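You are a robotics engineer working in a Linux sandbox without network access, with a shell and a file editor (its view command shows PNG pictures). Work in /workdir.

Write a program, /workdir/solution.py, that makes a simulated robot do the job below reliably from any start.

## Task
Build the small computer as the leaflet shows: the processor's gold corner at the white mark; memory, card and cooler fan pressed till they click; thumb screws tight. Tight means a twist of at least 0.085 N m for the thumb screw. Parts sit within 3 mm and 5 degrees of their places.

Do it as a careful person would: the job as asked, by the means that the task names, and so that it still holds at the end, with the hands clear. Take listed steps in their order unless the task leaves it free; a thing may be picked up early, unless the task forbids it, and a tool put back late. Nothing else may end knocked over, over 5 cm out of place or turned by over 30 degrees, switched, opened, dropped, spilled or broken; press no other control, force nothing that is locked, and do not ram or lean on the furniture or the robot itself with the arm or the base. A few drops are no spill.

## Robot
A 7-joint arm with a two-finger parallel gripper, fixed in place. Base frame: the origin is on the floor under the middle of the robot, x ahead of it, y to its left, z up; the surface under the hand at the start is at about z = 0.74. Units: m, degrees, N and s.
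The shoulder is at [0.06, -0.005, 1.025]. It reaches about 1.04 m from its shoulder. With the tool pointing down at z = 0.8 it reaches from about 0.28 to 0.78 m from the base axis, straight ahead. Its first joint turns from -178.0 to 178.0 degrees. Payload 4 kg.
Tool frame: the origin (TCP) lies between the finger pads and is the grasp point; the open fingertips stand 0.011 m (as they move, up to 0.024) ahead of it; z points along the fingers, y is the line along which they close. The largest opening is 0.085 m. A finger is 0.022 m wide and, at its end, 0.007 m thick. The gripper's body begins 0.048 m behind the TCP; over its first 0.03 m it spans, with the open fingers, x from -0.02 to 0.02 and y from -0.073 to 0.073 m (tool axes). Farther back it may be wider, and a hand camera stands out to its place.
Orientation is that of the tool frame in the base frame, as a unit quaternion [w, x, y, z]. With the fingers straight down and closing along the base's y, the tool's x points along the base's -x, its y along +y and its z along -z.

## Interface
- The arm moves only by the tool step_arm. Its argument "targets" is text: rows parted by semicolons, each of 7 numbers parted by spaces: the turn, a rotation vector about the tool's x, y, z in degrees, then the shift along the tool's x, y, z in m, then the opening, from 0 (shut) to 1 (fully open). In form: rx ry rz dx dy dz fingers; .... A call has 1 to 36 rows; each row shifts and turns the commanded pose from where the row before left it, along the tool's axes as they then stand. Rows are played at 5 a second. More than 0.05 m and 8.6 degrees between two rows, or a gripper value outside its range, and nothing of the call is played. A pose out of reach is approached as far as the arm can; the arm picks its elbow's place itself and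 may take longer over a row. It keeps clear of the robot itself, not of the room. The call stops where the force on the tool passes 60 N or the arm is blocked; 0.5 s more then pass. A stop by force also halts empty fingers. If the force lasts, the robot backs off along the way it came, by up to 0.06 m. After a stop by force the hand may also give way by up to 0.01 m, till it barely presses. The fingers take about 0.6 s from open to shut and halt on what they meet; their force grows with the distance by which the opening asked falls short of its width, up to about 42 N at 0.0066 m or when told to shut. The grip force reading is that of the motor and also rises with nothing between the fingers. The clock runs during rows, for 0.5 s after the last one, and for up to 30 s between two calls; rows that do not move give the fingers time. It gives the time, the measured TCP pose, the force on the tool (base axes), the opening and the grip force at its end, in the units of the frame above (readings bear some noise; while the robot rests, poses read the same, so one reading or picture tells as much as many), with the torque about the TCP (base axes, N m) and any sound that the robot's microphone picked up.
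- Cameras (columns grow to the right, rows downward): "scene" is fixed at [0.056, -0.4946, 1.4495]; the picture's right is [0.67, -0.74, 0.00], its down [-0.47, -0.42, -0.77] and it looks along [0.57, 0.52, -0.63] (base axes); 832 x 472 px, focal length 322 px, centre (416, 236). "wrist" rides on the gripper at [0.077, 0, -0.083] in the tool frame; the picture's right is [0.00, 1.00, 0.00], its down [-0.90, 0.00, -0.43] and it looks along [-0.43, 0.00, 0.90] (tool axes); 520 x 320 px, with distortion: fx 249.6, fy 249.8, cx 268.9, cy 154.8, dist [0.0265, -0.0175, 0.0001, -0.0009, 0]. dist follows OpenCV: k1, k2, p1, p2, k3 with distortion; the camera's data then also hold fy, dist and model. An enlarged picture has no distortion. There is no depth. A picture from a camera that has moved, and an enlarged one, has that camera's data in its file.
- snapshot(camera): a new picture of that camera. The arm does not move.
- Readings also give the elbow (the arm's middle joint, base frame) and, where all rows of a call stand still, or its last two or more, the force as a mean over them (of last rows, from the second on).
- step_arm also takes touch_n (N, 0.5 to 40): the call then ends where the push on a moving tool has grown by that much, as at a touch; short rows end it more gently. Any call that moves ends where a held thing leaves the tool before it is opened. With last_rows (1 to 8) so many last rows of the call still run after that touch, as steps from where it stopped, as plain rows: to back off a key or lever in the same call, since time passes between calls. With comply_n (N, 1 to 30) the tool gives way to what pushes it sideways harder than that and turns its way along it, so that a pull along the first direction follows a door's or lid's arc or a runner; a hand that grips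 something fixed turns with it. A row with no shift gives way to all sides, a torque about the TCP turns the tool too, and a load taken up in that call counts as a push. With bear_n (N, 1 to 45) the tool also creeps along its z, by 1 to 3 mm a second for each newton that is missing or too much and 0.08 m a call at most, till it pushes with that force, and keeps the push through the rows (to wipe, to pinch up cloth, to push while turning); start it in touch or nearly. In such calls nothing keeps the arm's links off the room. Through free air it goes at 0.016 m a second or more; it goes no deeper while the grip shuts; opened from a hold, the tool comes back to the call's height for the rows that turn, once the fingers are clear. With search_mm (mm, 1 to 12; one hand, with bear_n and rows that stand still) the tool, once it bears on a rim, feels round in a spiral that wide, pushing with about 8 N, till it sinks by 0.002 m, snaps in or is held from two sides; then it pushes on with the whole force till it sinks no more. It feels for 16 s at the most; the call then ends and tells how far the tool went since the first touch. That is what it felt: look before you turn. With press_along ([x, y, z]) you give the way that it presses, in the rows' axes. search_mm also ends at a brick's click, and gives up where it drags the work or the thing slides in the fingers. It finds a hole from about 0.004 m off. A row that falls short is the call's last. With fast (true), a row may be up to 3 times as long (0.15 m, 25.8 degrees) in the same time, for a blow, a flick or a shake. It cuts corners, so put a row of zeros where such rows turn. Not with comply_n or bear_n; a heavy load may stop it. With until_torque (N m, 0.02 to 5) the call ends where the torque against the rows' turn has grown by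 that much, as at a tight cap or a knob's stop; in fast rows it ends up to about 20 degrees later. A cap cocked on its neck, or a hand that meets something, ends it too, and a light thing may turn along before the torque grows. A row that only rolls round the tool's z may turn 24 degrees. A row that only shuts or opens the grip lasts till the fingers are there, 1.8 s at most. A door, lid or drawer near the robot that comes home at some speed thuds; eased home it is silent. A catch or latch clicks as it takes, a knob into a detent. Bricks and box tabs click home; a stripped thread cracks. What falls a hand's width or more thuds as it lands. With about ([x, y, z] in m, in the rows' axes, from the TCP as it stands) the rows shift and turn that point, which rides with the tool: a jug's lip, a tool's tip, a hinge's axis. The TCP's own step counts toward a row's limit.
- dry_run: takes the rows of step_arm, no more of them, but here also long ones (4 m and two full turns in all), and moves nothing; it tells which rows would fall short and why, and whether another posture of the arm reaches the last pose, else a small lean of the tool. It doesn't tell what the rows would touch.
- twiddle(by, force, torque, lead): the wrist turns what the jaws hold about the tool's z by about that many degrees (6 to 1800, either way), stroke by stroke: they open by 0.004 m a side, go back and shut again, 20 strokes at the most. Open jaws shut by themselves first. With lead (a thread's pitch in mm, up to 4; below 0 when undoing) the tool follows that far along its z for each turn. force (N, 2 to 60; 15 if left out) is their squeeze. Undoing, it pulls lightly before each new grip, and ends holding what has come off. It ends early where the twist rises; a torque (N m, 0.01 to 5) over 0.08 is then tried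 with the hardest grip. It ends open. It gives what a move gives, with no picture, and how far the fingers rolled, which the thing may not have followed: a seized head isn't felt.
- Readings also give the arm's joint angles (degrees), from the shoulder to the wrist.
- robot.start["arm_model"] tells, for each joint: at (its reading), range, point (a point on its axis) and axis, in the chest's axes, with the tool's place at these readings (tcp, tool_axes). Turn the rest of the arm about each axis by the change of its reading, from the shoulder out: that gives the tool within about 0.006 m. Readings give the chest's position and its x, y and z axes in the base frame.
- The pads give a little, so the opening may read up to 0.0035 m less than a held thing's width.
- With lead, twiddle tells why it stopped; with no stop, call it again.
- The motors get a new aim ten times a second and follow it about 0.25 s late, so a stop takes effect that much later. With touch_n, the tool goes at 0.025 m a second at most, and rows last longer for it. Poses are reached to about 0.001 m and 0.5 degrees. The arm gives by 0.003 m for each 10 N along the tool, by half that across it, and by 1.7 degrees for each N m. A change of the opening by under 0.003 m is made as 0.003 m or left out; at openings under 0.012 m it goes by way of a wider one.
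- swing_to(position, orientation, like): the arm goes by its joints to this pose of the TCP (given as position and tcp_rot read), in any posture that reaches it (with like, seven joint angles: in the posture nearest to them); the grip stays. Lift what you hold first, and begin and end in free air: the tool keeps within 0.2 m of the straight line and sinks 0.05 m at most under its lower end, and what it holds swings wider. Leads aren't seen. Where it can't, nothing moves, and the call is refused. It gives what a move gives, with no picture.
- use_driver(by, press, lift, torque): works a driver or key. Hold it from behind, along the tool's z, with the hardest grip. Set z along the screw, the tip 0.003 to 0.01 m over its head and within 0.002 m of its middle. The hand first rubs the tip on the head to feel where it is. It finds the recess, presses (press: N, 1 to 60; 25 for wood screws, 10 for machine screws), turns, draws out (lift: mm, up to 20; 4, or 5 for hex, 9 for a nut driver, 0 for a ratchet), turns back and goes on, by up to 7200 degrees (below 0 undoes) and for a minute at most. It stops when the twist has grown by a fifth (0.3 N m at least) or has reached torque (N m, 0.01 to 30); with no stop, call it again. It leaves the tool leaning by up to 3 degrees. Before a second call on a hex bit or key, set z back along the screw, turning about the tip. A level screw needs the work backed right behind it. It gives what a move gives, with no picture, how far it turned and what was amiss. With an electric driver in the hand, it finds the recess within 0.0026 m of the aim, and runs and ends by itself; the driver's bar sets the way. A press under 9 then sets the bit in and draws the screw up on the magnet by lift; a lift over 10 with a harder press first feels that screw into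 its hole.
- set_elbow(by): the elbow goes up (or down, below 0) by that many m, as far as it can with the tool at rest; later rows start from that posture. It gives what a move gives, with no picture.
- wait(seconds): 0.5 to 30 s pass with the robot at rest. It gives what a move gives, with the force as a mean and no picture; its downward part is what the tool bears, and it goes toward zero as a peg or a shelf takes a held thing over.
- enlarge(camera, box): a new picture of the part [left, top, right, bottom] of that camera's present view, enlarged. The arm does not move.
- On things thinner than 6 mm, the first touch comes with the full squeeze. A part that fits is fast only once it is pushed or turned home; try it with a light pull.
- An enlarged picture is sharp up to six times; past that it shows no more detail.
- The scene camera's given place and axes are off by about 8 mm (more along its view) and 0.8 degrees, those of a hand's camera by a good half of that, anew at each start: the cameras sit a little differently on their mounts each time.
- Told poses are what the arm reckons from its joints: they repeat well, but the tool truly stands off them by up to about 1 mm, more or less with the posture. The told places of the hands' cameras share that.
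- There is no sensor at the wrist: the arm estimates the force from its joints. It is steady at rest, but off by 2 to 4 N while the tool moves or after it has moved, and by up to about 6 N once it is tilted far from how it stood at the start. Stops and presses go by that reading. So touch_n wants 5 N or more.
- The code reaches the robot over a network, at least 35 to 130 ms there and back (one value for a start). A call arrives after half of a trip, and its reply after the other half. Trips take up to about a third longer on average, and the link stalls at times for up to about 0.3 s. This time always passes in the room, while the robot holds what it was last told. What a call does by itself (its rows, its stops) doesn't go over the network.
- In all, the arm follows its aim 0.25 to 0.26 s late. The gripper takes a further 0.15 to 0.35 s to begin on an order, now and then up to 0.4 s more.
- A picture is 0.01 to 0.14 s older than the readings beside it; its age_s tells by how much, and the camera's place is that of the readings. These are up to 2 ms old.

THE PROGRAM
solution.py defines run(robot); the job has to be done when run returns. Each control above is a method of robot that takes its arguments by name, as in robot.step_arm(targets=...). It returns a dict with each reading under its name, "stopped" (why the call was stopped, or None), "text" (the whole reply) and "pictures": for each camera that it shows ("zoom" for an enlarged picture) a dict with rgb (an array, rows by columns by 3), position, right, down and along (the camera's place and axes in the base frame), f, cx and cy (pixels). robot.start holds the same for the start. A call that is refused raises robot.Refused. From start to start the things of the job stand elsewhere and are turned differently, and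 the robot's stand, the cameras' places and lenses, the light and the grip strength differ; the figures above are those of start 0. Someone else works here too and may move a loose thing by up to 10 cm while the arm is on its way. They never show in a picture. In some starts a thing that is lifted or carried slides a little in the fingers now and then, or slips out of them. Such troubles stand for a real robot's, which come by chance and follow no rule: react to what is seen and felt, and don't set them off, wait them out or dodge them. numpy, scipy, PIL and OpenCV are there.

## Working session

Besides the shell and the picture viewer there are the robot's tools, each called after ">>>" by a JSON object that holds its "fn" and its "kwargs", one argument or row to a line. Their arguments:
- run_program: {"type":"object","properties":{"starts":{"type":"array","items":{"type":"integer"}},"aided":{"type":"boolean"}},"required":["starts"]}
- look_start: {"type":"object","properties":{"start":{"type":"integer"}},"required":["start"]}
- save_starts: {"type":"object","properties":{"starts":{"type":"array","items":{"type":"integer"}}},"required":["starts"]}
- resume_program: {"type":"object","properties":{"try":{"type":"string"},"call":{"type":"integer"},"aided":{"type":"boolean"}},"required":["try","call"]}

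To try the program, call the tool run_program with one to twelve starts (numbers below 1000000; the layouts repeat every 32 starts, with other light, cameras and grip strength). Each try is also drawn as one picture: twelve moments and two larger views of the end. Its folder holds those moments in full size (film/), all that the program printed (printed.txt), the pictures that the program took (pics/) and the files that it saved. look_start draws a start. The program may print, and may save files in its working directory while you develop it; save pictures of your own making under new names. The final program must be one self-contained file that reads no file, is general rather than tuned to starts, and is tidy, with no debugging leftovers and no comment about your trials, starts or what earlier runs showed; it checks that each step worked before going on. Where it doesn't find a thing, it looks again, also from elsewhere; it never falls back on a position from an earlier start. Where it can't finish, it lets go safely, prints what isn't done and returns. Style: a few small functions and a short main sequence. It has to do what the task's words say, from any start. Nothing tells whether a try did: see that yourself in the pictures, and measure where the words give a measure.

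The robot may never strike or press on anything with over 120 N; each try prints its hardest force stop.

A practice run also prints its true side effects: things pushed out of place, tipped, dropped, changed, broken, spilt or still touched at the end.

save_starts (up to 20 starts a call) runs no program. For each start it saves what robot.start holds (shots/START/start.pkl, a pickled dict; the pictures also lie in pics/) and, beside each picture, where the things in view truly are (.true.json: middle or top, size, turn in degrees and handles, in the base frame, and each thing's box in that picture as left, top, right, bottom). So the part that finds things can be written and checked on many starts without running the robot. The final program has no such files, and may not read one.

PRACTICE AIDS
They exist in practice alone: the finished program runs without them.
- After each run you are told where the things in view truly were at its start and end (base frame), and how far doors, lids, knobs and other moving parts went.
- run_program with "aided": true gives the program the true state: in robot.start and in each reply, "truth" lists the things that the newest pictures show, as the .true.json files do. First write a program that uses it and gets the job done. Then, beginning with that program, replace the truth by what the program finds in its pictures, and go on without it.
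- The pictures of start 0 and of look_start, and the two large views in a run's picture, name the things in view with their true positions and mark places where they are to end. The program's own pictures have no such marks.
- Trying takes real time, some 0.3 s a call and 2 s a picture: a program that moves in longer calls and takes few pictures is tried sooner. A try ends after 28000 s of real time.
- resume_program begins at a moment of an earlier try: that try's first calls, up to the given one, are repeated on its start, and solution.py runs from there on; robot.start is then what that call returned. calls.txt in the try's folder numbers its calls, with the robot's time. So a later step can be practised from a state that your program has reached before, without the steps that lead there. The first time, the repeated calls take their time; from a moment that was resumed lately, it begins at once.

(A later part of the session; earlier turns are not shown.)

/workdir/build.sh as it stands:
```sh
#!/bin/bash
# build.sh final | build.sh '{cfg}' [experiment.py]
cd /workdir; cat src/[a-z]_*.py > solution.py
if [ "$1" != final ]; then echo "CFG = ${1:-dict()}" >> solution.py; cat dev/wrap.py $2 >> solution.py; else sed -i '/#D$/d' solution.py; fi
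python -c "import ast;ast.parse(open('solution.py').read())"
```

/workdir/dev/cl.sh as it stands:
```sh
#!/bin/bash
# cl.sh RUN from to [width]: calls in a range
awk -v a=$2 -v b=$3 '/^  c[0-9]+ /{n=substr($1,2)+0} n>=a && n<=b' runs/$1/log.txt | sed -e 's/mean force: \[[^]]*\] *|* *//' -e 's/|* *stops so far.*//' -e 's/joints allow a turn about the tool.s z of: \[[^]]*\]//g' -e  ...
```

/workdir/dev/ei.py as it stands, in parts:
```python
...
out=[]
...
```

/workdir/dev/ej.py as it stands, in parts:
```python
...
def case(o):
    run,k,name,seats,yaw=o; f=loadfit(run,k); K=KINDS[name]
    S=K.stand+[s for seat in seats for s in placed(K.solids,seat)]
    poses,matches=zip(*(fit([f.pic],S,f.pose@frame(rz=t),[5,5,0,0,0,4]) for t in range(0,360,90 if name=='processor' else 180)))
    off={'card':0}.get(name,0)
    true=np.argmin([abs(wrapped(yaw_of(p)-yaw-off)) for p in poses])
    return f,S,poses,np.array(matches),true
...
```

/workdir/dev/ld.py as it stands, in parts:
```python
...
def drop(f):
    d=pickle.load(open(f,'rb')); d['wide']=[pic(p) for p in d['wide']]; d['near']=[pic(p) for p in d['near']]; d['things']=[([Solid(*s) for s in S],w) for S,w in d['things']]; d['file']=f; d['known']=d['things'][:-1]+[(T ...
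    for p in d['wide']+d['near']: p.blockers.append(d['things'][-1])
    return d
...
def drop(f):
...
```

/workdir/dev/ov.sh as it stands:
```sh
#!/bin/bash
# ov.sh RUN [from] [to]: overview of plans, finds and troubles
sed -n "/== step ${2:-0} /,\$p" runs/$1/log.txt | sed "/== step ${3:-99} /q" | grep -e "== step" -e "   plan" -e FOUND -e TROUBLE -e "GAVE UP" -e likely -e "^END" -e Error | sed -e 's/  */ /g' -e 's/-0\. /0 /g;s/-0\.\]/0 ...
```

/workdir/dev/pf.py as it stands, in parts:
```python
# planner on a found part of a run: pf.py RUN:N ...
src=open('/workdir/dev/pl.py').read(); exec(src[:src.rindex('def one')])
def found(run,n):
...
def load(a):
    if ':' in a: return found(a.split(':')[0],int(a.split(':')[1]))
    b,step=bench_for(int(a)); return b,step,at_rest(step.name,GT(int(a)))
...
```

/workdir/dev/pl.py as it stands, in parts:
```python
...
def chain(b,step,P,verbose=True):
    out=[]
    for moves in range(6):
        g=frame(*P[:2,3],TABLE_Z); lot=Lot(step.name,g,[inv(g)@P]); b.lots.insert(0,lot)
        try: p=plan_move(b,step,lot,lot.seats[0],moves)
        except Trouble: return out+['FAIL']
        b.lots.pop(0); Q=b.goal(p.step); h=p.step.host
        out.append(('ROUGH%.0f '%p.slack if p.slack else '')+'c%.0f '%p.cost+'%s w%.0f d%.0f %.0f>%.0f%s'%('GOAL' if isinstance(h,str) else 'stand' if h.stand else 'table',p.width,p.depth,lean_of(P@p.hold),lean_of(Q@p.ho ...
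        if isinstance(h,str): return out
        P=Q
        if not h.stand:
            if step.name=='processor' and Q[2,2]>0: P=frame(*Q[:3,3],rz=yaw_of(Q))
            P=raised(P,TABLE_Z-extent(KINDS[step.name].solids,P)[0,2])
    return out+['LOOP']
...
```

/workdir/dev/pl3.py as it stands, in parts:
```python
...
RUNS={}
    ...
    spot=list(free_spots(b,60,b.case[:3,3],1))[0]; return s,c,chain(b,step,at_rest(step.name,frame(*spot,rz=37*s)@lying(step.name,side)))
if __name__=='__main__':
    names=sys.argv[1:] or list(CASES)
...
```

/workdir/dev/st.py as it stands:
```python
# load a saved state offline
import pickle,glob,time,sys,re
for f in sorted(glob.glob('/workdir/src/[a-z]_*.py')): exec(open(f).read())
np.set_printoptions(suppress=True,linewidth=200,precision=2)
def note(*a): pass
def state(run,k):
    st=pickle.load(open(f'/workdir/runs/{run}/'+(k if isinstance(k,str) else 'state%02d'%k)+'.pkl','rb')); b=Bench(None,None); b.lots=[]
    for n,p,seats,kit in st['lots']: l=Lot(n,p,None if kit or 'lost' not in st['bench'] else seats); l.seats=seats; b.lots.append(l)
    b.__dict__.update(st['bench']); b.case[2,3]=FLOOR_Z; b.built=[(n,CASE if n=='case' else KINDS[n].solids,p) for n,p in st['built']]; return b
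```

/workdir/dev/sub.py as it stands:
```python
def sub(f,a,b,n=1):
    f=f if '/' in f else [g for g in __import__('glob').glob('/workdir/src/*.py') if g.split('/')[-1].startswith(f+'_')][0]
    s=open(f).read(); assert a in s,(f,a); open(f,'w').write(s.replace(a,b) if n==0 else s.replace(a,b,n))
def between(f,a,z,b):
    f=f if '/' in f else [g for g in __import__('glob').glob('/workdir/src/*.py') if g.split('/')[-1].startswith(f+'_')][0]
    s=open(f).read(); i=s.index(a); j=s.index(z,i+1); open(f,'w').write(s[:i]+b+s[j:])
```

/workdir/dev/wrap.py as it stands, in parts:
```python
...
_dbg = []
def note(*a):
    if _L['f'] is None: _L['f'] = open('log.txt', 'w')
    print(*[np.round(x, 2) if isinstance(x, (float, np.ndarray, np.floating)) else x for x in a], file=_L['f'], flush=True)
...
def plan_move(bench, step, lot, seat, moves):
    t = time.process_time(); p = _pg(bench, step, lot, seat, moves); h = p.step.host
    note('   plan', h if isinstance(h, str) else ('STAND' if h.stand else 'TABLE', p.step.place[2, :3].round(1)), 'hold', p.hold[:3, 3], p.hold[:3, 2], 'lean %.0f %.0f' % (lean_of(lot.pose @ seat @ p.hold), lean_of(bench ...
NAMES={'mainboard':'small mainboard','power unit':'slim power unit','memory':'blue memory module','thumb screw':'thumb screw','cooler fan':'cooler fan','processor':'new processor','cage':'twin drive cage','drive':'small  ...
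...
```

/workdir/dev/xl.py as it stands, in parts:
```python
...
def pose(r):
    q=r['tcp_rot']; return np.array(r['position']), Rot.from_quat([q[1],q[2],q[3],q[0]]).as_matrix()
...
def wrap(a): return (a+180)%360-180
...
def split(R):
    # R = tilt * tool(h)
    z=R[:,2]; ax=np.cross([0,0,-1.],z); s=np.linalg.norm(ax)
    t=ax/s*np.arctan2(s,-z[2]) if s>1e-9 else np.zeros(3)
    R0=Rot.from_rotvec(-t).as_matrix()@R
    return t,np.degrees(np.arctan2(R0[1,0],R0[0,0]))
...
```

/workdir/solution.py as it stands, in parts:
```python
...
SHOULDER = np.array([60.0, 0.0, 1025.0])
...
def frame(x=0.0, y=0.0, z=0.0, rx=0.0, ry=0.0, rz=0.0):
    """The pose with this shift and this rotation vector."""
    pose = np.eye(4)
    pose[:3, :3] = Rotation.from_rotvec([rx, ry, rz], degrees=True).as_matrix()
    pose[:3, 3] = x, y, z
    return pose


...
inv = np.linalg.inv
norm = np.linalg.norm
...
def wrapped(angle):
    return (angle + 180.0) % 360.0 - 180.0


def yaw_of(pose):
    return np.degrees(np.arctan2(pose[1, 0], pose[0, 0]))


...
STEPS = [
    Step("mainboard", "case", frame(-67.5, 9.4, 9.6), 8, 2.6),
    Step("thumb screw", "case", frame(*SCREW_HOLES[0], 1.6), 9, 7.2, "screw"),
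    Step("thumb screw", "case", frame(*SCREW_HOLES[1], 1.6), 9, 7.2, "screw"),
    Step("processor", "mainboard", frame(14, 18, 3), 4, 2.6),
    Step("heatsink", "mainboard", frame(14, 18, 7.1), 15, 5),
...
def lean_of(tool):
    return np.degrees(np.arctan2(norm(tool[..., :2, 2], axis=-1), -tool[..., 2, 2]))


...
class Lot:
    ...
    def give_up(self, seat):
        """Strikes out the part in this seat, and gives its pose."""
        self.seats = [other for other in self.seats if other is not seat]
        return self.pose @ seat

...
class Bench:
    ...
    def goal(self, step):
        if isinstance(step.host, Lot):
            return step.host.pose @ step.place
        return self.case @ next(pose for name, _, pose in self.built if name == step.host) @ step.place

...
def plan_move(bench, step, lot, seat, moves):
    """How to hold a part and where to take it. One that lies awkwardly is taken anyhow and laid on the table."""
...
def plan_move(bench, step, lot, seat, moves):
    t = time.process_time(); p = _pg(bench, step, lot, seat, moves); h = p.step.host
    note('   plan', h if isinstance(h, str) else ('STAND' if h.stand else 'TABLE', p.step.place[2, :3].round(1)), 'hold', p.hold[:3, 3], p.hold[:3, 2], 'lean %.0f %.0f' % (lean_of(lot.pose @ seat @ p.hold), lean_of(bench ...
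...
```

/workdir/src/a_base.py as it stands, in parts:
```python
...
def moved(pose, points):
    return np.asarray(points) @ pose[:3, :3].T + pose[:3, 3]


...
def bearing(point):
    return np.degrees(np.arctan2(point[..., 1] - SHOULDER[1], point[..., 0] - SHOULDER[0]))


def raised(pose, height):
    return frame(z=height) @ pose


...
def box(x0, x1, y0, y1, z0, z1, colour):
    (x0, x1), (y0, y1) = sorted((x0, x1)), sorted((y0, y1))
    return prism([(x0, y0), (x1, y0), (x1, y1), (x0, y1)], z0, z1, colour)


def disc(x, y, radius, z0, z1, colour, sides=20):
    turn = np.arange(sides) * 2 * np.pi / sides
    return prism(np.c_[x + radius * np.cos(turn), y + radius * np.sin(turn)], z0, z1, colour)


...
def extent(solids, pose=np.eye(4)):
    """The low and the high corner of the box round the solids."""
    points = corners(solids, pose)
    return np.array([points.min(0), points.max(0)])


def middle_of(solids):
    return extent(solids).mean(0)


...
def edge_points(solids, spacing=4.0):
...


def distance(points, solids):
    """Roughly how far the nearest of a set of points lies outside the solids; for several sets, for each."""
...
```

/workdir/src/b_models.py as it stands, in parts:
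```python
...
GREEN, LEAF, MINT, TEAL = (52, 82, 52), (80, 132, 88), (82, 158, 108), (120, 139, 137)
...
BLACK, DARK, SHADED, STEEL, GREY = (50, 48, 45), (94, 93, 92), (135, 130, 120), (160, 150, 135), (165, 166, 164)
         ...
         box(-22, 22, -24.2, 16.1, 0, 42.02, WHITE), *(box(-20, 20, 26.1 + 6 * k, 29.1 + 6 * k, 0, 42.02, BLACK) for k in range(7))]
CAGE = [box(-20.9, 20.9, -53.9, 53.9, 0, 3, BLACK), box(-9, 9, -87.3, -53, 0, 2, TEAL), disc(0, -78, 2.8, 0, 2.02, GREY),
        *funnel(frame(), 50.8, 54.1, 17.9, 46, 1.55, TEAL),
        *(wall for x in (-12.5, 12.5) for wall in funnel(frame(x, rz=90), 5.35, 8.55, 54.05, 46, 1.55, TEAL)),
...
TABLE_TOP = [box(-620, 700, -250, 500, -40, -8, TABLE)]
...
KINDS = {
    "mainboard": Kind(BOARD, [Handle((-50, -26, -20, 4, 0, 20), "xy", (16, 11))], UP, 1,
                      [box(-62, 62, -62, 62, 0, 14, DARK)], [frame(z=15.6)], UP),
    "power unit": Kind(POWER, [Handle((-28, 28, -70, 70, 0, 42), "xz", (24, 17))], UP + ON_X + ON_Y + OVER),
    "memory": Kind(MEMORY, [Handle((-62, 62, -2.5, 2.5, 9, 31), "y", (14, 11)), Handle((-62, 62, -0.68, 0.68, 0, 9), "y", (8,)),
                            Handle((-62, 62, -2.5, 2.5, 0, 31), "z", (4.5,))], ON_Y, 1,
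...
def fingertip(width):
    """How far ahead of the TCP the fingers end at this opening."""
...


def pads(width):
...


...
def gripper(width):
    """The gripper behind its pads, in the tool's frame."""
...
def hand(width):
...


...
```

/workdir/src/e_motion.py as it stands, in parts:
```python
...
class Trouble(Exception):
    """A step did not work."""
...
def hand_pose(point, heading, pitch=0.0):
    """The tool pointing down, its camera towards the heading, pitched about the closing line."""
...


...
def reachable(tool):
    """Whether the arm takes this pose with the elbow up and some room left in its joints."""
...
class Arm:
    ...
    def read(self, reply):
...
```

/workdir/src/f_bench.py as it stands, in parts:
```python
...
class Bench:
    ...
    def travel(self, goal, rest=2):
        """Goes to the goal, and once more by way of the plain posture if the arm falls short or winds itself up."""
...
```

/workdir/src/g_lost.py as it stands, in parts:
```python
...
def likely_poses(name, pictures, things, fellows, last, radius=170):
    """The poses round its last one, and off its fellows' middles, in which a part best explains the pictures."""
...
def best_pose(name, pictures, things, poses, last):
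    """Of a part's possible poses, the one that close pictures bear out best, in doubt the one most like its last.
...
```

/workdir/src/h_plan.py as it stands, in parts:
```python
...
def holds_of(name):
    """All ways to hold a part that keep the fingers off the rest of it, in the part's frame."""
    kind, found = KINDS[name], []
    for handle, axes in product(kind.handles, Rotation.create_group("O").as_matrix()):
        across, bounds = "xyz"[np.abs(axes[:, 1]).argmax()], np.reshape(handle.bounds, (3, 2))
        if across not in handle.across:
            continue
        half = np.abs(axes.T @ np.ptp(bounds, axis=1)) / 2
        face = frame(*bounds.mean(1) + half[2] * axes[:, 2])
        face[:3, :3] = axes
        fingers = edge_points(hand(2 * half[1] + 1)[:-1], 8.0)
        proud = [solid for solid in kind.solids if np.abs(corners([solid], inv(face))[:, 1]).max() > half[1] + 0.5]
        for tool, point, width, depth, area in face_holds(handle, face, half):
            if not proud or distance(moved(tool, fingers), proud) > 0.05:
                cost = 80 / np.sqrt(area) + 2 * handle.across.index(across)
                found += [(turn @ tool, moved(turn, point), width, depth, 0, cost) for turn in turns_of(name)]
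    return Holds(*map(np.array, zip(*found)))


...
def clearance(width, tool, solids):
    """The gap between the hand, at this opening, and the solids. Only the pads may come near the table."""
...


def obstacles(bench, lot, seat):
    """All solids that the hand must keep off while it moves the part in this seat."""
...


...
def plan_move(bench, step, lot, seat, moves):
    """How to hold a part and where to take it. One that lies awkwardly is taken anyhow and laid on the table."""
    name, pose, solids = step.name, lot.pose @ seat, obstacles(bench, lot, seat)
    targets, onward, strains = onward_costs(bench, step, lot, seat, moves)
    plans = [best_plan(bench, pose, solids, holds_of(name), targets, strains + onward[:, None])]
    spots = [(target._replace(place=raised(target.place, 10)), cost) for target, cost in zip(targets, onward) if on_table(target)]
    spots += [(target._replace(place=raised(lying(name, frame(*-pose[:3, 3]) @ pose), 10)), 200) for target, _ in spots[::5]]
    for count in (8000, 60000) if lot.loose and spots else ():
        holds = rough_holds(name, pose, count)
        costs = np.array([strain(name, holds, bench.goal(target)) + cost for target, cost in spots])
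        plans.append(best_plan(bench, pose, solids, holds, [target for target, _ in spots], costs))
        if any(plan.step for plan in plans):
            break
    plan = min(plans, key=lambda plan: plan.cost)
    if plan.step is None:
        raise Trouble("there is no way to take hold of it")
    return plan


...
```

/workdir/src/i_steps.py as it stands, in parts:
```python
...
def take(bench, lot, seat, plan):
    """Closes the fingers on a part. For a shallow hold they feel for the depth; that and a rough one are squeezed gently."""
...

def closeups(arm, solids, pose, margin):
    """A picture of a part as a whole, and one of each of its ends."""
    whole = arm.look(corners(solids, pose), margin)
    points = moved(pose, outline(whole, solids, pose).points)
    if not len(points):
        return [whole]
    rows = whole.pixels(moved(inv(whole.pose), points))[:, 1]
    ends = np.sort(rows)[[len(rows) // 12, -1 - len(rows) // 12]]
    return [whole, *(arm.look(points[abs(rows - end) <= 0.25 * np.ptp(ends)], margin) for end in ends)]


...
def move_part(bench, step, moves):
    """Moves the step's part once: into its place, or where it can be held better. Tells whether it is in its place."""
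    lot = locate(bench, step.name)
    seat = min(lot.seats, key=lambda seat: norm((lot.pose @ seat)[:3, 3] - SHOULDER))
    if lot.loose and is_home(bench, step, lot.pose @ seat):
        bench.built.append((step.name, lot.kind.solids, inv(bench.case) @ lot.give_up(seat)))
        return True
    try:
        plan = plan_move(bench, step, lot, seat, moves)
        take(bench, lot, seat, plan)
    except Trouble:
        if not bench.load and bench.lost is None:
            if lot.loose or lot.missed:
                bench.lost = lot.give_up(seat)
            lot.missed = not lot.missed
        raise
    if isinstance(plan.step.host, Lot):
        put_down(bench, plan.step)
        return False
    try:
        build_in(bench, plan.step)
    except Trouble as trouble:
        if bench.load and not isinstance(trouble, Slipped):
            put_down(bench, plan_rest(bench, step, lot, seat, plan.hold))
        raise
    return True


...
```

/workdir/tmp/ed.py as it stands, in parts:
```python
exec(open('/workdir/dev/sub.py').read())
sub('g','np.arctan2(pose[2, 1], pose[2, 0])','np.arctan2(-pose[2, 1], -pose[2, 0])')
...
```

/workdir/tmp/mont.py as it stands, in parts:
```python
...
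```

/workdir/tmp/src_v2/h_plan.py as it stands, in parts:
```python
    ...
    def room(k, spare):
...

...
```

```bash
cd /workdir && export OMP_NUM_THREADS=1 && head -12 dev/gm.py | cut -c1-200; head -14 dev/ld.py | cut -c1-220; cat > tmp/ht.py <<'E'
exec(open('/workdir/dev/ev.py').read().split('def one')[0])
for n in KINDS:
    t=time.time(); h=holds_of(n); print(n,len(h.costs),'%.1fs'%(time.time()-t),end=' | ')
E
./build.sh && python tmp/ht.py; echo; python - <<'E'
exec(open('/workdir/dev/sub.py').read())
sub('h','''fingers = edge_points(hand(2 * half[1] + 1)[:-1], 8.0)''','''fingers = np.r_[edge_points(pads(2 * half[1] + 1), 1.0), edge_points(gripper(2 * half[1] + 1)[:-1], 4.0)]''')
E
./build.sh && python tmp/ht.py
```

```text
exec(open('/workdir/dev/lf.py').read()); exec(open('/workdir/tmp/mm.py').read().replace('def fit(','def fit_(').replace('[fit(i','[fit_(i'))
def gm(ids,k=1):
    ims=[];lab=[]
    for i in ids:
        d=drop(FILES[i]); sk=skin_of(d['name']); c=Clues(d['wide'][k],sk,d['known']+known_before(i))
        g=np.max(c.gains,0)/2; im=np.dstack([np.clip(-g,0,1),np.clip(g,0,1),np.clip(g,0,1)])*255
        ims+=[d['wide'][k].rgb[...,::-1].astype(np.uint8),im.astype(np.uint8)]; lab+=['%d %s'%(i,d['name']),'']
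    M(ims,w=480,h=296,c=4,labels=lab)
def GT(i): return pickle.load(open(f'/workdir/tmp/lf/gt{i}.pkl','rb'))[1]
def ortho(p,P,plane,x0,x1,y0,y1,s=7,step=10):
    xs=np.arange(x0,x1,1/s); ys=np.arange(y1,y0,-1/s); g=np.stack(np.meshgrid(xs,ys),-1); pts=np.dstack([g,np.zeros(g.shape[:2])]).reshape(-1,3)
    uv=p.pixels(moved(inv(p.pose)@P@plane,pts)).reshape(g.shape); im=cv2.remap(p.rgb,uv[...,0].astype(np.float32),uv[...,1].astype(np.float32),cv2.INTER_CUBIC)
exec(open('/workdir/dev/st.py').read())
def pic(d):
    p=Picture.__new__(Picture); p.__dict__.update(d); p.rgb=d['rgb'].astype(np.float32); p.blockers=[([Solid(*s) for s in S],w) for S,w in d['blockers']]; return p
def drop(f):
    d=pickle.load(open(f,'rb')); d['wide']=[pic(p) for p in d['wide']]; d['near']=[pic(p) for p in d['near']]; d['things']=[([Solid(*s) for s in S],w) for S,w in d['things']]; d['file']=f; d['known']=d['things'][:-1]+[(T
    for p in d['wide']+d['near']: p.blockers.append(d['things'][-1])
    return d
FILES=sorted(glob.glob('/workdir/runs/025_start*/lost*.pkl'))+sorted(glob.glob('/workdir/runs/026_start*/lost*.pkl'))
OLD={(40,95,50):GREEN,(80,165,110):MINT,(115,145,145):TEAL,(50,80,180):BLUE,(205,60,50):RED,(185,90,80):PINK,(255,210,50):YELLOW,(235,185,90):GOLD,(205,155,55):BRASS,(50,45,42):BLACK,(90,86,88):DARK,(165,165,168):GREY,(1
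_drop=drop
def drop(f):
    d=_drop(f)
    def new(s):
        c=tuple(s.colour.astype(int)); size=np.ptp(s.starts,axis=0).max()
mainboard 146 0.4s | power unit 4624 0.3s | memory 2822 0.3s | thumb screw 4080 0.1s | cooler fan 2720 0.1s | processor 622 0.1s | cage 3264 0.2s | drive 4488 0.3s | card 998 0.4s | heatsink 1608 0.2s | case fan 2312 0.2s | 
mainboard 136 0.6s | power unit 4624 0.3s | memory 2822 0.3s | thumb screw 4080 0.2s | cooler fan 2720 0.1s | processor 578 0.1s | cage 3264 0.2s | drive 4488 0.3s | card 906 0.4s | heatsink 1480 0.2s | case fan 2312 0.2s | 
```

```bash
cd /workdir && export OMP_NUM_THREADS=1 && cat > dev/pn.py <<'E'
# nominal plans on all benches: pn.py OUT [steps]
src=open('/workdir/dev/pl3.py').read(); exec(src[:src.index('CASES=')])
def two(a):
    s,k=a; run=RUNS[s]
    try: b=state(run,0)
    except Exception: return s,k,None
    for j,st in enumerate(STEPS[:k+1]):
        lot=next(l for l in b.lots if l.name==st.name and l.seats)
        if lot.pose is None: return s,k,None
        seat=min(lot.seats,key=lambda seat:norm((lot.pose@seat)[:3,3]-SHOULDER))
        if j<k: lot.give_up(seat); b.built.append((st.name,KINDS[st.name].solids,inv(b.case)@b.goal(st)))
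    # the true way round: within 90 (processor: 45) of the case
    n=4 if st.name=='processor' else 2
    lot.pose=min((lot.pose@frame(rz=360*i/n) for i in range(n)),key=lambda p:abs(wrapped(yaw_of(p)-yaw_of(b.case))))
    try: p=plan_move(b,st,lot,seat,0)
    except Trouble: return s,k,'FAIL'
    return s,k,(round(p.cost,1),isinstance(p.step.host,str),round(float(lean_of(lot.pose@seat@p.hold))),p.depth,p.width)
if __name__=='__main__':
    ks=[int(a) for a in sys.argv[2:]] or range(15)
    with mp.Pool(2) as pool: R=pool.map(two,[(s,k) for k in ks for s in sorted(RUNS)],1)
    pickle.dump(R,open(sys.argv[1],'wb'))
    for k in ks: print(k,STEPS[k].name[:5],' '.join('%s'%(r if not isinstance(r,tuple) else '%.0f/%d%s'%(r[0],r[2],'' if r[1] else 'R')) for s,j,r in R if j==k))
E
python dev/pn.py tmp/pn_new.pkl 0 3 4 6 2>&1 | tail -5 | cut -c1-220; cp solution.py tmp/keep.py; sed -i 's/fingers = np.r_\[edge_points(pads.*/fingers = edge_points(hand(2 * half[1] + 1)[:-1], 8.0)/' solution.py; grep -n "exec\|solution" dev/st.py | head -3 | cut -c1-200
```

```text
0 mainb 11/0 11/0 11/0 11/0 11/0 11/0 11/0 11/0 11/0 11/0 14/15 12/8 14/15 11/0 11/0 11/0 11/0 12/8 11/0 11/0
3 proce 11/0 11/0 11/0 11/0 11/0 11/0 11/0 11/0 11/0 11/0 11/0 11/0 11/0 11/0 11/0 11/0 11/0 11/0 11/0 11/0
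4 heats 5/0 5/0 5/0 5/0 5/0 5/0 5/0 5/0 5/0 5/0 5/0 5/0 5/0 5/0 5/0 5/0 5/0 5/0 5/0 5/0
6 card 5/2 5/2 5/2 5/2 5/2 5/2 5/2 5/2 5/2 5/2 6/8 5/2 5/2 5/2 6/2 5/2 5/2 5/2 5/2 5/2
3:for f in sorted(glob.glob('/workdir/src/[a-z]_*.py')): exec(open(f).read())
```

```bash
cd /workdir && export OMP_NUM_THREADS=1 && grep -h "   plan" runs/034_start33/log.txt | sed -n '1p;4p;5p;7p' | cut -c1-200; python - <<'E'
import pickle
R=pickle.load(open('/workdir/tmp/pn_new.pkl','rb')); print([r for r in R if r[0]==1])
E
python dev/pf.py 037_start47:3 037_start49:2 2>&1 | cut -c1-260; python dev/pl3.py card0 card1 cpu sink | cut -c1-220
```

```text
   plan case hold [-38.    -8.    28.57] [ 0.  0. -1.] lean 0 0 [24. 16.  0. 36.] cost 11 cpu 3.0
   plan mainboard hold [ 0.   -0.   25.45] [ 0.  0. -1.] lean 0 0 [30.8  2.8  0.  42.8] cost 11 cpu 0.4
   plan mainboard hold [ 0.   0.  32.6] [-0. -0. -1.] lean 0 0 [54. 16.  0. 66.] cost 5 cpu 1.2
   plan heatsink hold [-0.   -0.   25.39] [ 0.  0. -1.] lean 0 0 [50. 11.  0. 62.] cost 5 cpu 0.5
[(1, 0, (np.float64(11.4), True, 0, np.int64(16), np.float64(24.000000000000007))), (1, 3, (np.float64(10.9), True, 0, np.float64(2.8), np.float64(30.8))), (1, 4, (np.float64(4.7), True, 0, np.int64(16), np.float64(54.0))), (1, 6, (np.float64(4.9), True, 2, np.int64(15), np.float64(1.5000000000000004)))]
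037_start47:3 card: ROUGH0 c122 table w40 d10 7>3 -x | c114 stand w48 d6 45>45 +y | c77 table w15 d11 45>45 +x | c75 stand w20 d11 52>38 +z | c5 GOAL w2 d15 0>0 11s
037_start49:2 card: ROUGH7 c203 table w9 d10 58>50 -x | c114 stand w48 d6 45>45 +y | c77 table w15 d11 45>45 +x | c75 stand w20 d11 52>37 +z | c5 GOAL w2 d15 0>0 11s
card0   0:2 1:2 2:2 3:2 4:2 5:2 6:2 7:3 8:2 9:2 10:2 11:2 12:2 13:2 14:2 15:3 16:3 17:3 18:2 19:2
card1   0:4 1:4 2:4 3:4 4:4 5:4 6:4 7:4 8:4 9:4 10:5 11:3 12:4 13:4 14:3 15:4 16:4 17:4 18:4 19:3
cpu     0:2 1:2 2:2 3:2 4:3 5:2 6:2 7:2 8:2 9:2 10:2 11:2 12:2 13:2 14:3 15:3 16:3 17:3 18:3 19:2
sink    0:3 1:2 2:3 3:2 4:2 5:3 6:3 7:3 8:3 9:2 10:2 11:2 12:2 13:3 14:3 15:2 16:2 17:2 18:2 19:2
```

```bash
cd /workdir; dev/ov.sh 037_start51 10 11 200 | head -40; ls runs/037_start51/found*.jpg | tail -8; cat tmp/mm.py | head -20 | cut -c1-200
```

```text
== step 10 cage after call 1558 cpu 1689
 plan TABLE [0 0 1] hold [0 -4.2 47.22] [0 -0.61 -0.79] lean 37 37 [42 22 0 54] cost 27 cpu 1.0
 likely 2 2.24
 FOUND 28 cage [-439 -140 15] up [0 0 1] m 0.76 true off [-1.1 0.1 -0.1] tilt 0 0 yaw -90.0 -90
 plan case hold [0 -20 46.71] [0 0 -1] lean 0 0 [42 22 0 54] cost 4 cpu 3.1
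TROUBLE Slippedpractice call 1599
 likely 5 1.41
 FOUND 29 cage [-231 -130 13] up [-1 0 -0.01] m 0.75 true off [-0.7 0.2 -0.3] tilt 90 91 yaw 112.0 108
 plan TABLE [0 -1 0] hold [-20.77 -25.65 23 ] [0.71 0.71 0 ] lean 45 45 [46 22 0 58] cost 52 cpu 3.1
 likely 8 0.65
 FOUND 30 cage [-440 -140 63] up [0 -1 0] m 0.49 true off [-0.9 0.9 -1.2] tilt 90 90 yaw 91.0 -90
 plan case hold [0 -26.1 46.21] [0 0.71 -0.71] lean 45 45 [42 22 0 54] cost 13 cpu 2.7
TROUBLE Troubleit does not sit in the hand as it should call 1671
 likely 10 0.99
 FOUND 31 cage [-464 -119 15] up [0.99 0.01 -0.15] m 0.25 true off [1.2 -32.3 0.4] tilt 180 99 yaw -180.0 5
 likely 7 1.11
 FOUND 32 cage [-438 -139 16] up [-0.99 -0.01 0.16] m 0.24 true off [-2.4 0.7 -0.9] tilt 180 81 yaw -180.0 -2
 likely 10 0.13
 likely 10 0.25
 FOUND 33 cage [-55 -40 37] up [-0.24 0.05 0.97] m 0.36 true off [-343.5 201.8 -22 ] tilt 180 14 yaw -180.0 51
 likely 10 0.23
 likely 10 0.12
 likely 10 0.01
 likely 10 0.01
TROUBLE Troubleit was not found call 1775
 likely 10 1.0
 FOUND 34 cage [-439 -138 15] up [-0.99 0.04 0.16] m 0.22 true off [-2.6 -0.3 -0.3] tilt 180 81 yaw -180.0 12
 likely 5 1.12
 FOUND 35 cage [-441 -141 16] up [-1 -0.01 0.01] m 0.24 true off [1.3 0.5 -0.9] tilt 180 89 yaw -180.0 -24
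 likely 10 0.15
 likely 10 0.35
 FOUND 36 cage [-66 -47 35] up [0.27 0 0.96] m 0.35 true off [-330.4 199.6 -20.3] tilt 180 16 yaw -180.0 -135
 likely 10 0.26
 FOUND 37 cage [-53 -47 34] up [0.06 0.02 1 ] m 0.38 true off [-339.9 209.5 -18.5] tilt 180 4 yaw -180.0 46
 likely 10 0.16
 likely 10 0.0
 likely 10 0.01
TROUBLE Troubleit was not found call 1891
 likely 10 0.93
 FOUND 38 cage [-440 -141 16] up [-1 -0.01 -0.09] m 0.29 true off [-0.4 0.7 -0.7] tilt 180 95 yaw -180.0 -174
runs/037_start51/found46.jpg
runs/037_start51/found47.jpg
runs/037_start51/found48.jpg
runs/037_start51/found49.jpg
runs/037_start51/found50.jpg
runs/037_start51/found51.jpg
runs/037_start51/found52.jpg
runs/037_start51/found53.jpg
import sys; sys.path.insert(0,'/workdir/tmp')
from mont import *
def fit(im,w,h):
    if isinstance(im,int): im=cv2.imread(f'/workdir/tmp/v{im:02d}.png')
    if isinstance(im,str): im=cv2.imread(im)
    s=min(w/im.shape[1],h/im.shape[0]); return cv2.resize(im,None,fx=s,fy=s,interpolation=cv2.INTER_AREA if s<1 else cv2.INTER_CUBIC)
def M(ids,out='/workdir/tmp/m.png',w=640,h=400,c=3,labels=None): mont([fit(i,w,h) for i in ids],out,c,1.0,labels or [i if isinstance(i,int) else (i.split('/')[-1][:-4] if isinstance(i,str) else k) for
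```

```bash
cd /workdir && export OMP_NUM_THREADS=1 && cat > tmp/cg.py <<'E'
exec(open('/workdir/dev/ev.py').read().split('def one')[0])
ims=[]
for n in (30,31):
    d=drop(f'/workdir/runs/037_start51/lost{n}.pkl'); ims+=[p.rgb[...,::-1].astype(np.uint8) for p in d['near']]
M(ims,w=480,h=296,c=4)
E
python tmp/cg.py
```

```text
(no output)
```

View /workdir/tmp/m.png

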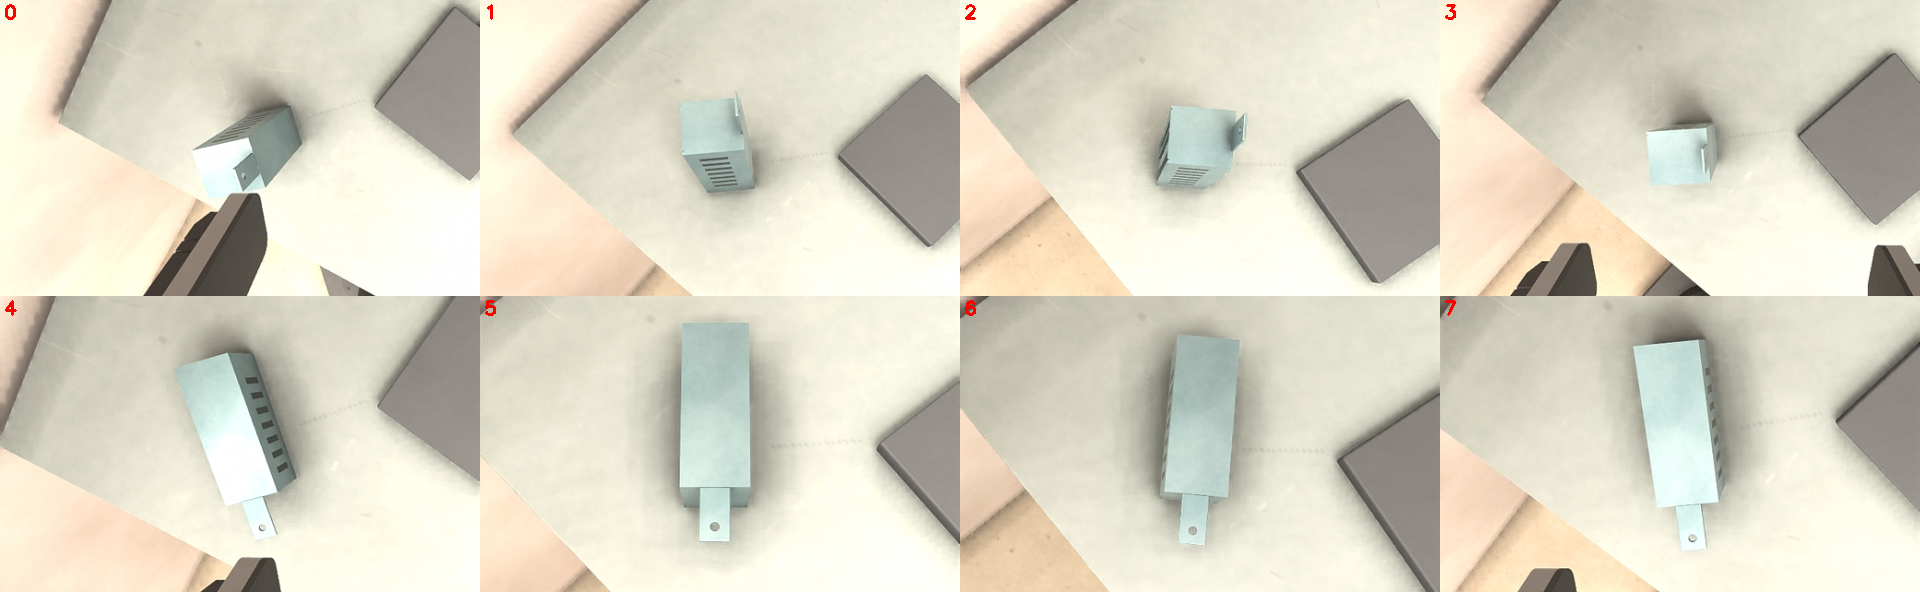

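```bash
cd /workdir && export OMP_NUM_THREADS=1 && python - <<'E'
exec(open('/workdir/dev/sub.py').read())
sub('b','''CAGE = [box(-20.9, 20.9, -53.9, 53.9, 0, 3, BLACK), box(-9, 9, -87.3, -53, 0, 2, TEAL), disc(0, -78, 2.8, 0, 2.02, GREY),
''','''CAGE = [box(-20.9, 20.9, -53.9, 53.9, 0, 2, TEAL), box(-20.9, 20.9, -53.9, 53.9, 1, 3, BLACK),
        box(-9, 9, -87.3, -53, 0, 2, TEAL), disc(0, -78, 2.8, -0.02, 2.02, GREY),
''')
import glob,re,collections
D=collections.defaultdict(list)
for f in sorted(glob.glob('/workdir/runs/0*/log.txt')):
    for l in open(f):
        m=re.match(r'\s+FOUND (\d+) ([a-z ]+) \[.*up \[([^\]]*)\] m ([\d.]+).*tilt\W+([\d.]+)',l)
        if m:
            up=[float(x) for x in m.group(3).split()]; k=max(range(3),key=lambda i:abs(up[i])); t=float(m.group(5))
            side=('+' if up[k]>0 else '-')+'xyz'[k]
            if t>150: side='-z'
            D[m.group(2),side].append((float(m.group(4)),f.split('/')[-2].replace('_start','/')+':'+m.group(1)))
for k in sorted(D): print(k,len(D[k]),min(D[k]),max(D[k]))
E
cat > tmp/cg.py <<'E'
exec(open('/workdir/dev/ev.py').read().split('def one')[0])
for a in sys.argv[1:]:
    run,n=a.split(':'); d=drop(f'/workdir/runs/{run}/lost{int(n):02d}.pkl'); name=d['name']
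    poses,sc=likely_poses(name,d['wide'],d['known'],[],d['lost'])
    pose,m,sh=best_pose(name,d['near'],d['known'],poses+[d['lost']]*int(norm(moved(poses[0]-d['lost'],middle_of(KINDS[name].solids)))<20),d['lost'])
    print(a,name,'score %.2f m %.2f share %.2f'%(sc,m,sh),'up',pose[2,:3].round(2),'yaw %.0f'%yaw_of(pose),'truth',d['truth']['tilt'],d['truth'].get('yaw',d['truth'].get('turn')))
    g,ar,ms,ps=_dbg[-1]
    for x in zip(g,ms,ps): print('    g %.0f m %.2f'%x[:2],x[2][2,:3].round(1),'%.0f'%yaw_of(x[2]))
E
python tmp/cg.py 037_start51:30 037_start51:31 2>&1 | cut -c1-200 | tail -30
```

```text
('cage', '+x') 9 (0.8, '033/1:12') (0.84, '033/1:6')
('cage', '+z') 23 (0.61, '033/19:7') (0.83, '034/39:2')
('cage', '-x') 2 (0.73, '033/19:5') (0.75, '037/51:29')
('cage', '-y') 2 (0.49, '037/51:30') (0.65, '033/19:4')
('cage', '-z') 42 (0.22, '037/51:34') (0.42, '037/51:45')
('card', '+x') 9 (0.69, '037/51:2') (0.82, '037/44:3')
('card', '+y') 2 (0.62, '027/3:16') (0.79, '037/45:6')
('card', '+z') 15 (0.3, '037/49:7') (0.82, '037/51:3')
('card', '-x') 26 (0.49, '037/45:5') (0.76, '027/8:11')
('card', '-z') 1 (0.6, '037/45:4') (0.6, '037/45:4')
('case fan', '+x') 2 (0.68, '033/15:10') (0.82, '033/1:17')
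('case fan', '+y') 5 (0.69, '033/19:15') (0.91, '033/8:9')
('case fan', '+z') 11 (0.69, '033/5:27') (0.9, '033/8:11')
('case fan', '-x') 1 (0.61, '028/9:7') (0.61, '028/9:7')
('case fan', '-y') 3 (0.81, '033/5:26') (0.94, '033/1:16')
('cooler fan', '+y') 1 (0.67, '037/51:1') (0.67, '037/51:1')
('cooler fan', '+z') 8 (0.61, '037/48:1') (0.89, '027/11:7')
('cooler fan', '-x') 3 (0.65, '037/49:1') (0.8, '037/46:3')
('cooler fan', '-y') 1 (0.7, '037/50:1') (0.7, '037/50:1')
('cooler fan', '-z') 2 (0.62, '037/46:1') (0.93, '037/46:2')
('drive', '+x') 8 (0.64, '033/19:16') (0.74, '033/8:12')
('drive', '+y') 5 (0.43, '033/19:21') (0.51, '033/19:23')
('drive', '+z') 4 (0.55, '031/14:1') (0.82, '034/34:2')
('drive', '-x') 10 (0.65, '028/7:33') (0.8, '031/14:2')
('drive', '-y') 8 (0.57, '031/14:3') (0.77, '033/8:13')
('drive', '-z') 2 (0.51, '033/19:26') (0.55, '033/19:22')
('heatsink', '+z') 8 (0.54, '033/5:2') (0.87, '033/8:2')
('mainboard', '+z') 6 (0.69, '033/8:1') (0.74, '033/1:1')
('memory', '+x') 16 (0.29, '035/32:10') (0.77, '037/45:12')
('memory', '+y') 24 (0.55, '028/7:16') (0.86, '037/50:6')
('memory', '+z') 45 (0.31, '035/32:33') (0.89, '035/32:8')
('memory', '-x') 14 (0.29, '035/32:41') (0.84, '036/32:4')
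('memory', '-y') 44 (0.41, '027/3:19') (0.87, '037/47:14')
('memory', '-z') 111 (0.22, '034/32:30') (0.79, '037/49:22')
('power unit', '+x') 25 (0.68, '033/5:11') (0.81, '033/19:3')
('power unit', '+z') 16 (0.69, '028/7:19') (0.91, '031/11:2')
('power unit', '-x') 1 (0.8, '037/50:8') (0.8, '037/50:8')
('power unit', '-y') 1 (0.67, '037/50:10') (0.67, '037/50:10')
('power unit', '-z') 20 (0.13, '037/51:24') (0.52, '037/51:10')
('processor', '+z') 12 (0.5, '034/32:1') (0.77, '027/8:7')
('processor', '-z') 7 (0.54, '027/3:10') (0.64, '027/3:9')
('thumb screw', '+x') 3 (0.45, '028/7:26') (0.57, '033/8:6')
('thumb screw', '+y') 1 (0.51, '033/19:13') (0.51, '033/19:13')
('thumb screw', '+z') 11 (0.38, '031/7:1') (0.86, '033/8:8')
('thumb screw', '-x') 14 (0.44, '028/7:28') (0.61, '033/1:13')
('thumb screw', '-y') 26 (0.43, '027/3:7') (0.65, '027/8:1')
('thumb screw', '-z') 1 (0.67, '027/9:3') (0.67, '027/9:3')
Traceback (most recent call last):
  File "/workdir/tmp/cg.py", line 5, in <module>
    pose,m,sh=best_pose(name,d['near'],d['known'],poses+[d['lost']]*int(norm(moved(poses[0]-d['lost'],middle_of(KINDS[name].solids)))<20),d['lost'])
              ~~~~~~~~~^^^^^^^^^^^^^^^^^^^^^^^^^^^^^^^^^^^^^^^^^^^^^^^^^^^^^^^^^^^^^^^^^^^^^^^^^^^^^^^^^^^^^^^^^^^^^^^^^^^^^^^^^^^^^^^^^^^^^^^^^^^^^
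  File "<string>", line 216, in best_pose
NameError: name '_dbg' is not defined
```

```bash
cd /workdir && export OMP_NUM_THREADS=1 && sed -i '1a _dbg=[]' tmp/cg.py && cp tmp/cg.py dev/rf.py; python dev/rf.py 037_start51:30 037_start51:31 2>&1 | cut -c1-200 | tail -30;  dev/ov.sh 037_start51 9 10 170 | head -14; dev/cl.sh 037_start51 671 676 200 | head
```

```text
037_start51:30 cage score 0.74 m 0.68 share 0.56 up [ 0. -1. -0.] yaw 90 truth 90 91.0
    g 2152 m 0.69 [ 0. -1. -0.] 90
    g 1912 m 0.49 [-0. -1.  0.] -90
    g 1929 m 0.31 [ 0. -1.  0.] 1
    g 1843 m 0.30 [-0. -1. -0.] -175
    g 1163 m 0.41 [ 0.  1. -0.] -89
    g 1078 m 0.34 [-0.  1.  0.] 90
    g 1140 m 0.23 [ 0.   1.  -0.1] 178
    g 1306 m 0.22 [-0.1  1.  -0.1] 2
    g 2153 m 0.68 [ 0. -1. -0.] 91
037_start51:31 cage score 1.16 m 0.77 share 0.60 up [ 0.  0. -1.] yaw -180 truth 180 -180.0
    g 3837 m 0.77 [ 0.  0. -1.] -180
    g 3190 m 0.60 [ 0.  0. -1.] 0
    g 1930 m 0.21 [0. 0. 1.] -0
    g 1751 m 0.17 [0. 0. 1.] -180
    g 2964 m 0.43 [-0.  0. -1.] 0
    g 2643 m 0.25 [-1.  -0.1 -0. ] 55
    g 2596 m 0.21 [-1.  -0.   0.2] -1
    g 2546 m 0.22 [1.  0.  0.2] 179
    g 1950 m 0.21 [-0. -0.  1.] 0
== step 9 power unit after call 657 cpu 308
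 plan case hold [0 0 38.17] [0 0 -1] lean 0 0 [56 24 0 68] cost 4 cpu 0.7
TROUBLE Slippedpractice call 673
 likely 10 0.28
 FOUND 8 power unit [-14 120 75] up [0.54 -0.84 -0.02] m 0.36 true off [1258  -1769.7 -62.3] tilt 180 91 yaw 151.0 -44
 likely 10 0.11
 likely 10 0.14
 likely 10 0.42
 FOUND 9 power unit [66 120 60] up [-0.59 0.81 0.07] m 0.39 true off [1201.5 -1712.6 -47.3] tilt 180 86 yaw 151.0 132
 likely 10 0.13
 likely 10 0.17
 likely 10 0.2
 likely 10 0.03
TROUBLE Troubleit was not found call 768
 c671 1430s shift<take 8 t20 [680.4 296.6 803.7] F [0.7 -1.6 -5.2] w 56.1 g 42.3 
 c672 1433s insert 6 [620.6 282.3 878.2] F [0.0 -2.2 -6.1] w 56.1 g 42.6 
 c673 1435s insert 6 [568.7 335.5 847.8] F [0.1 -0.3 -0.5] w 70.3 g 0.1 | heard: thud 
 dropped at row 6 of 12
TROUBLE Slipped('practice') call 673
 c674 1436s grip<let_go 3 [568.7 335.5 847.8] F [0.1 -0.3 -0.5] w 75.6 g 0.0 
 c675 1438s shift<let_go 7 [569.1 336. 873.6] F [1.5 -1.8 -1.2] w 75.6 g 0.1 
 c676 1440s shift<let_go 5 [569.2 335.8 903.9] F [0.1 -2.1 -0.6] w 75.6 g 0.1 
```

```bash
cd /workdir && export OMP_NUM_THREADS=1 && dev/ov.sh 037_start44 7 9 170 | head -12; WHY=1 python dev/pf.py 037_start44:5 | cut -c1-200; cat > tmp/cg.py <<'E'
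exec(open('/workdir/dev/ev.py').read().split('def one')[0])
d=drop(f'/workdir/runs/037_start44/lost05.pkl'); ims=[p.rgb[...,::-1].astype(np.uint8) for p in d['near'][:2]+d['wide'][1:2]]
M(ims,w=520,h=320,c=3)
E
python tmp/cg.py; grep -l "no way to take" runs/03*/log.txt | tr '\n' ' '; python dev/pl.py 2>&1 | grep -e FAIL -e LOOP | cut -c1-120
```

```text
== step 7 memory after call 415 cpu 192
 plan mainboard hold [0 0 41.95] [0 0 -1] lean 0 0 [5 14 0 17] cost 5 cpu 0.5
TROUBLE Slippedpractice call 427
 likely 1 1.53
 FOUND 5 memory [42 -129 -6] up [0 -1 -0.01] m 0.8 true off [0.3 -0.7 -0.2] tilt 90 90 yaw -43.0 -43
TROUBLE Troublethere is no way to take hold of it call 450
 likely 2 1.85
 FOUND 6 memory [42 -129 -5] up [0 -1 0.02] m 0.81 true off [0.3 -0.9 -0.5] tilt 90 89 yaw -43.0 -43
TROUBLE Troublethere is no way to take hold of it call 473
 likely 1 1.91
 FOUND 7 memory [42 -129 -6] up [0 -1 -0.01] m 0.84 true off [0.3 -0.8 0.1] tilt 90 91 yaw -43.0 -43
TROUBLE Troublethere is no way to take hold of it call 496
037_start44:5 memory [  42. -129.   -5.]
  plain 2822 reach 304 onward 304 tips 80 clear 0 best -2.4 first 0
  rough 20689 reach 422 onward 422 tips 158 clear 0 best -0.9 first 0
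runs/033_start19/log.txt runs/037_start44/log.txt runs/037_start49/log.txt 57 thumb  t90: FAIL 18s
```

View /workdir/tmp/m.png

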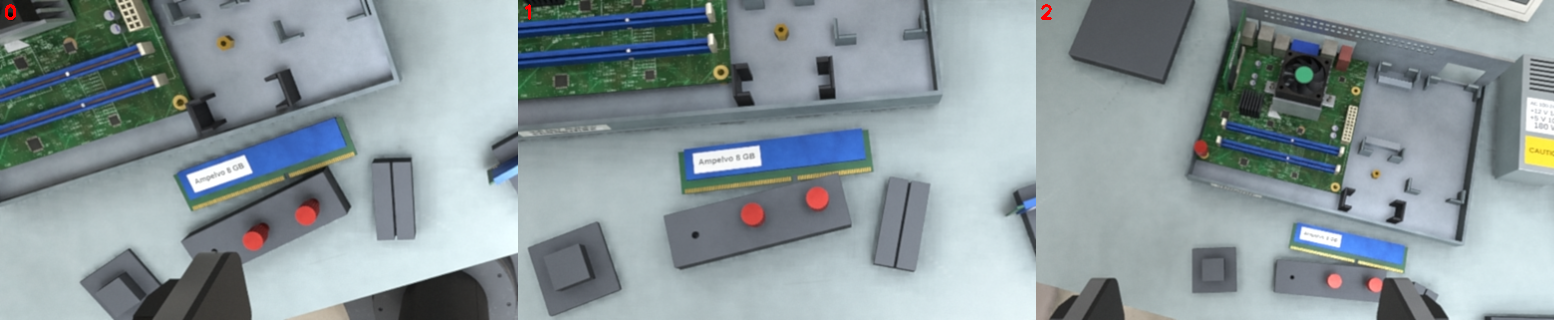

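```bash
cd /workdir && export OMP_NUM_THREADS=1 && python - <<'E'
exec(open('/workdir/dev/sub.py').read())
sub('h','''    plan = min(plans, key=lambda plan: plan.cost)
    if plan.step is None:
        raise Trouble("there is no way to take hold of it")
    return plan
''','''    return min(plans, key=lambda plan: plan.cost)


def plan_drag(bench, lot, seat):
    """For a part that the fingers cannot get round: the shut tool on its top, and the shift that gives it most room."""
    solids, pose, around = lot.kind.solids, lot.pose @ seat, obstacles(bench, lot, seat)
    low, high = extent(solids, pose)
    spot = np.r_[(low + high)[:2] / 2, high[2]]
    tool = max((hand_pose(spot, bearing(spot) + turn, pitch) @ frame(z=-fingertip(0))
                for turn in range(-90, 91, 15) for pitch in (0, 15, 30)),
               key=lambda tool: (reachable(raised(tool, 90)), min(clearance(0, tool, around), 10) - lean_of(tool) / 5))
    walls = [solid for solid in around if extent([solid])[1, 2] > low[2] + 2]
    points, rooms = moved(pose, edge_points(solids, 8.0))[:, None], {}
    for way in range(0, 360, 10):
        for shift in np.outer(range(10, 151, 10), frame(rz=way)[:3, 0]):
            gaps, end = distance(points + shift, walls), frame(*shift) @ tool
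            near_edge = moved(inv(bench.case), spot + shift)[1] < extent(TABLE_TOP)[0, 1] + 70
            if gaps.min() < -1 or near_edge or not reachable(end) or clearance(0, end, around) < 1:
                break
            rooms[tuple(shift)] = np.sqrt(np.clip(gaps, 0, 30)).mean()
    if lot.stand or not rooms:
        raise Trouble("there is no way to take hold of it")
    return tool, np.array(max(rooms, key=rooms.get))
''')
sub('i','''def closeups(arm''','''def drag(bench, lot, seat):
    """Draws a part to a freer spot with the shut fingertips pressed on it."""
    arm = bench.arm
    tool, shift = plan_drag(bench, lot, seat)
    arm.opening = 0
    bench.travel(raised(tool, 20), rest=4)
    bench.lost = frame(*shift) @ lot.give_up(seat)
    arm.shift([0, 0, -50], 2.5, touch_n=7)
    arm.shift([0, 0, -6], 2.0)
    arm.shift(shift, 5.0, touch_n=15)
    arm.shift([0, 0, 40], 8.0)


def closeups(arm''')
sub('i','''        plan = plan_move(bench, step, lot, seat, moves)
        take(''','''        plan = plan_move(bench, step, lot, seat, moves)
        if plan.step is None:
            drag(bench, lot, seat)
            return False
        take(''')
sub('/workdir/dev/wrap.py','''; h = p.step.host
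''','''
    if p.step is None: note('   plan NONE'); return p
    h = p.step.host
''')
sub('/workdir/dev/pl.py','''        try: p=plan_move(b,step,lot,lot.seats[0],moves)
        except Trouble: return out+['FAIL']
''','''        p=plan_move(b,step,lot,lot.seats[0],moves)
        if p.step is None:
            try: tool,sh=plan_drag(b,lot,lot.seats[0])
            except Trouble: return out+['FAIL']
            b.lots.pop(0); P=frame(*sh)@P; out.append('DRAG %s lean %.0f'%((sh@b.case[:3,:3]).round(),lean_of(tool))); continue
''')
E
python dev/pf.py 037_start44:5 57 | cut -c1-250; grep -m1 "SEARCH 5 " runs/037_start44/log.txt; grep -m1 "SEARCH 3 " runs/037_start47/log.txt; grep -m1 "SEARCH 2 " runs/037_start49/log.txt; grep -m1 "SEARCH 30 " runs/037_start51/log.txt; grep -B3 -m1 "no way" runs/033_start19/log.txt | cut -c1-200
```

```text
037_start44:5 memory: DRAG [-149.  -14.   -0.] lean 0 | c64 stand w31 d4 38>53 +x | c15 GOAL w5 d14 42>45 19s
57 thumb : DRAG [-7. -7. -0.] lean 0 | DRAG [ 21. -21.   0.] lean 0 | ROUGH1 c120 table w14 d10 7>7 -x | c71 stand w14 d12 45>45 +z | c7 GOAL w14 d9 0>0 49s
   SEARCH 5 after call 432
   SEARCH 3 after call 292
   SEARCH 2 after call 241
   SEARCH 30 after call 1635
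  c1315 3566s go<travel<look_round 10  [ 475.   333.1 1045.7] F [-2.5, -1.1, 1.7] M [0.25, -0.03, 0.0] w 85.1 g 0.1 j3,7 [-35.9, -13.7]  mean force: [-2.33, -1.05, 1.83] | joints allow a turn about th
   share 0.47
   FOUND 8 thumb screw [ 53. -83.   7.] up [-0.67 -0.74 -0.02] m 0.51 ('true off', array([ 0.7, -0.7, -0.1]), 'tilt', 90, 91, 'yaw', -112.0, 67)
TROUBLE Trouble('there is no way to take hold of it') call 1316
```

```bash
cd /workdir; ./build.sh 'dict(count=1, resume="/workdir/runs/037_start44/find05.pkl")' dev/e8.py; grep -m1 "SEARCH 8 " runs/033_start19/log.txt
```

```text
   SEARCH 8 after call 1298
```

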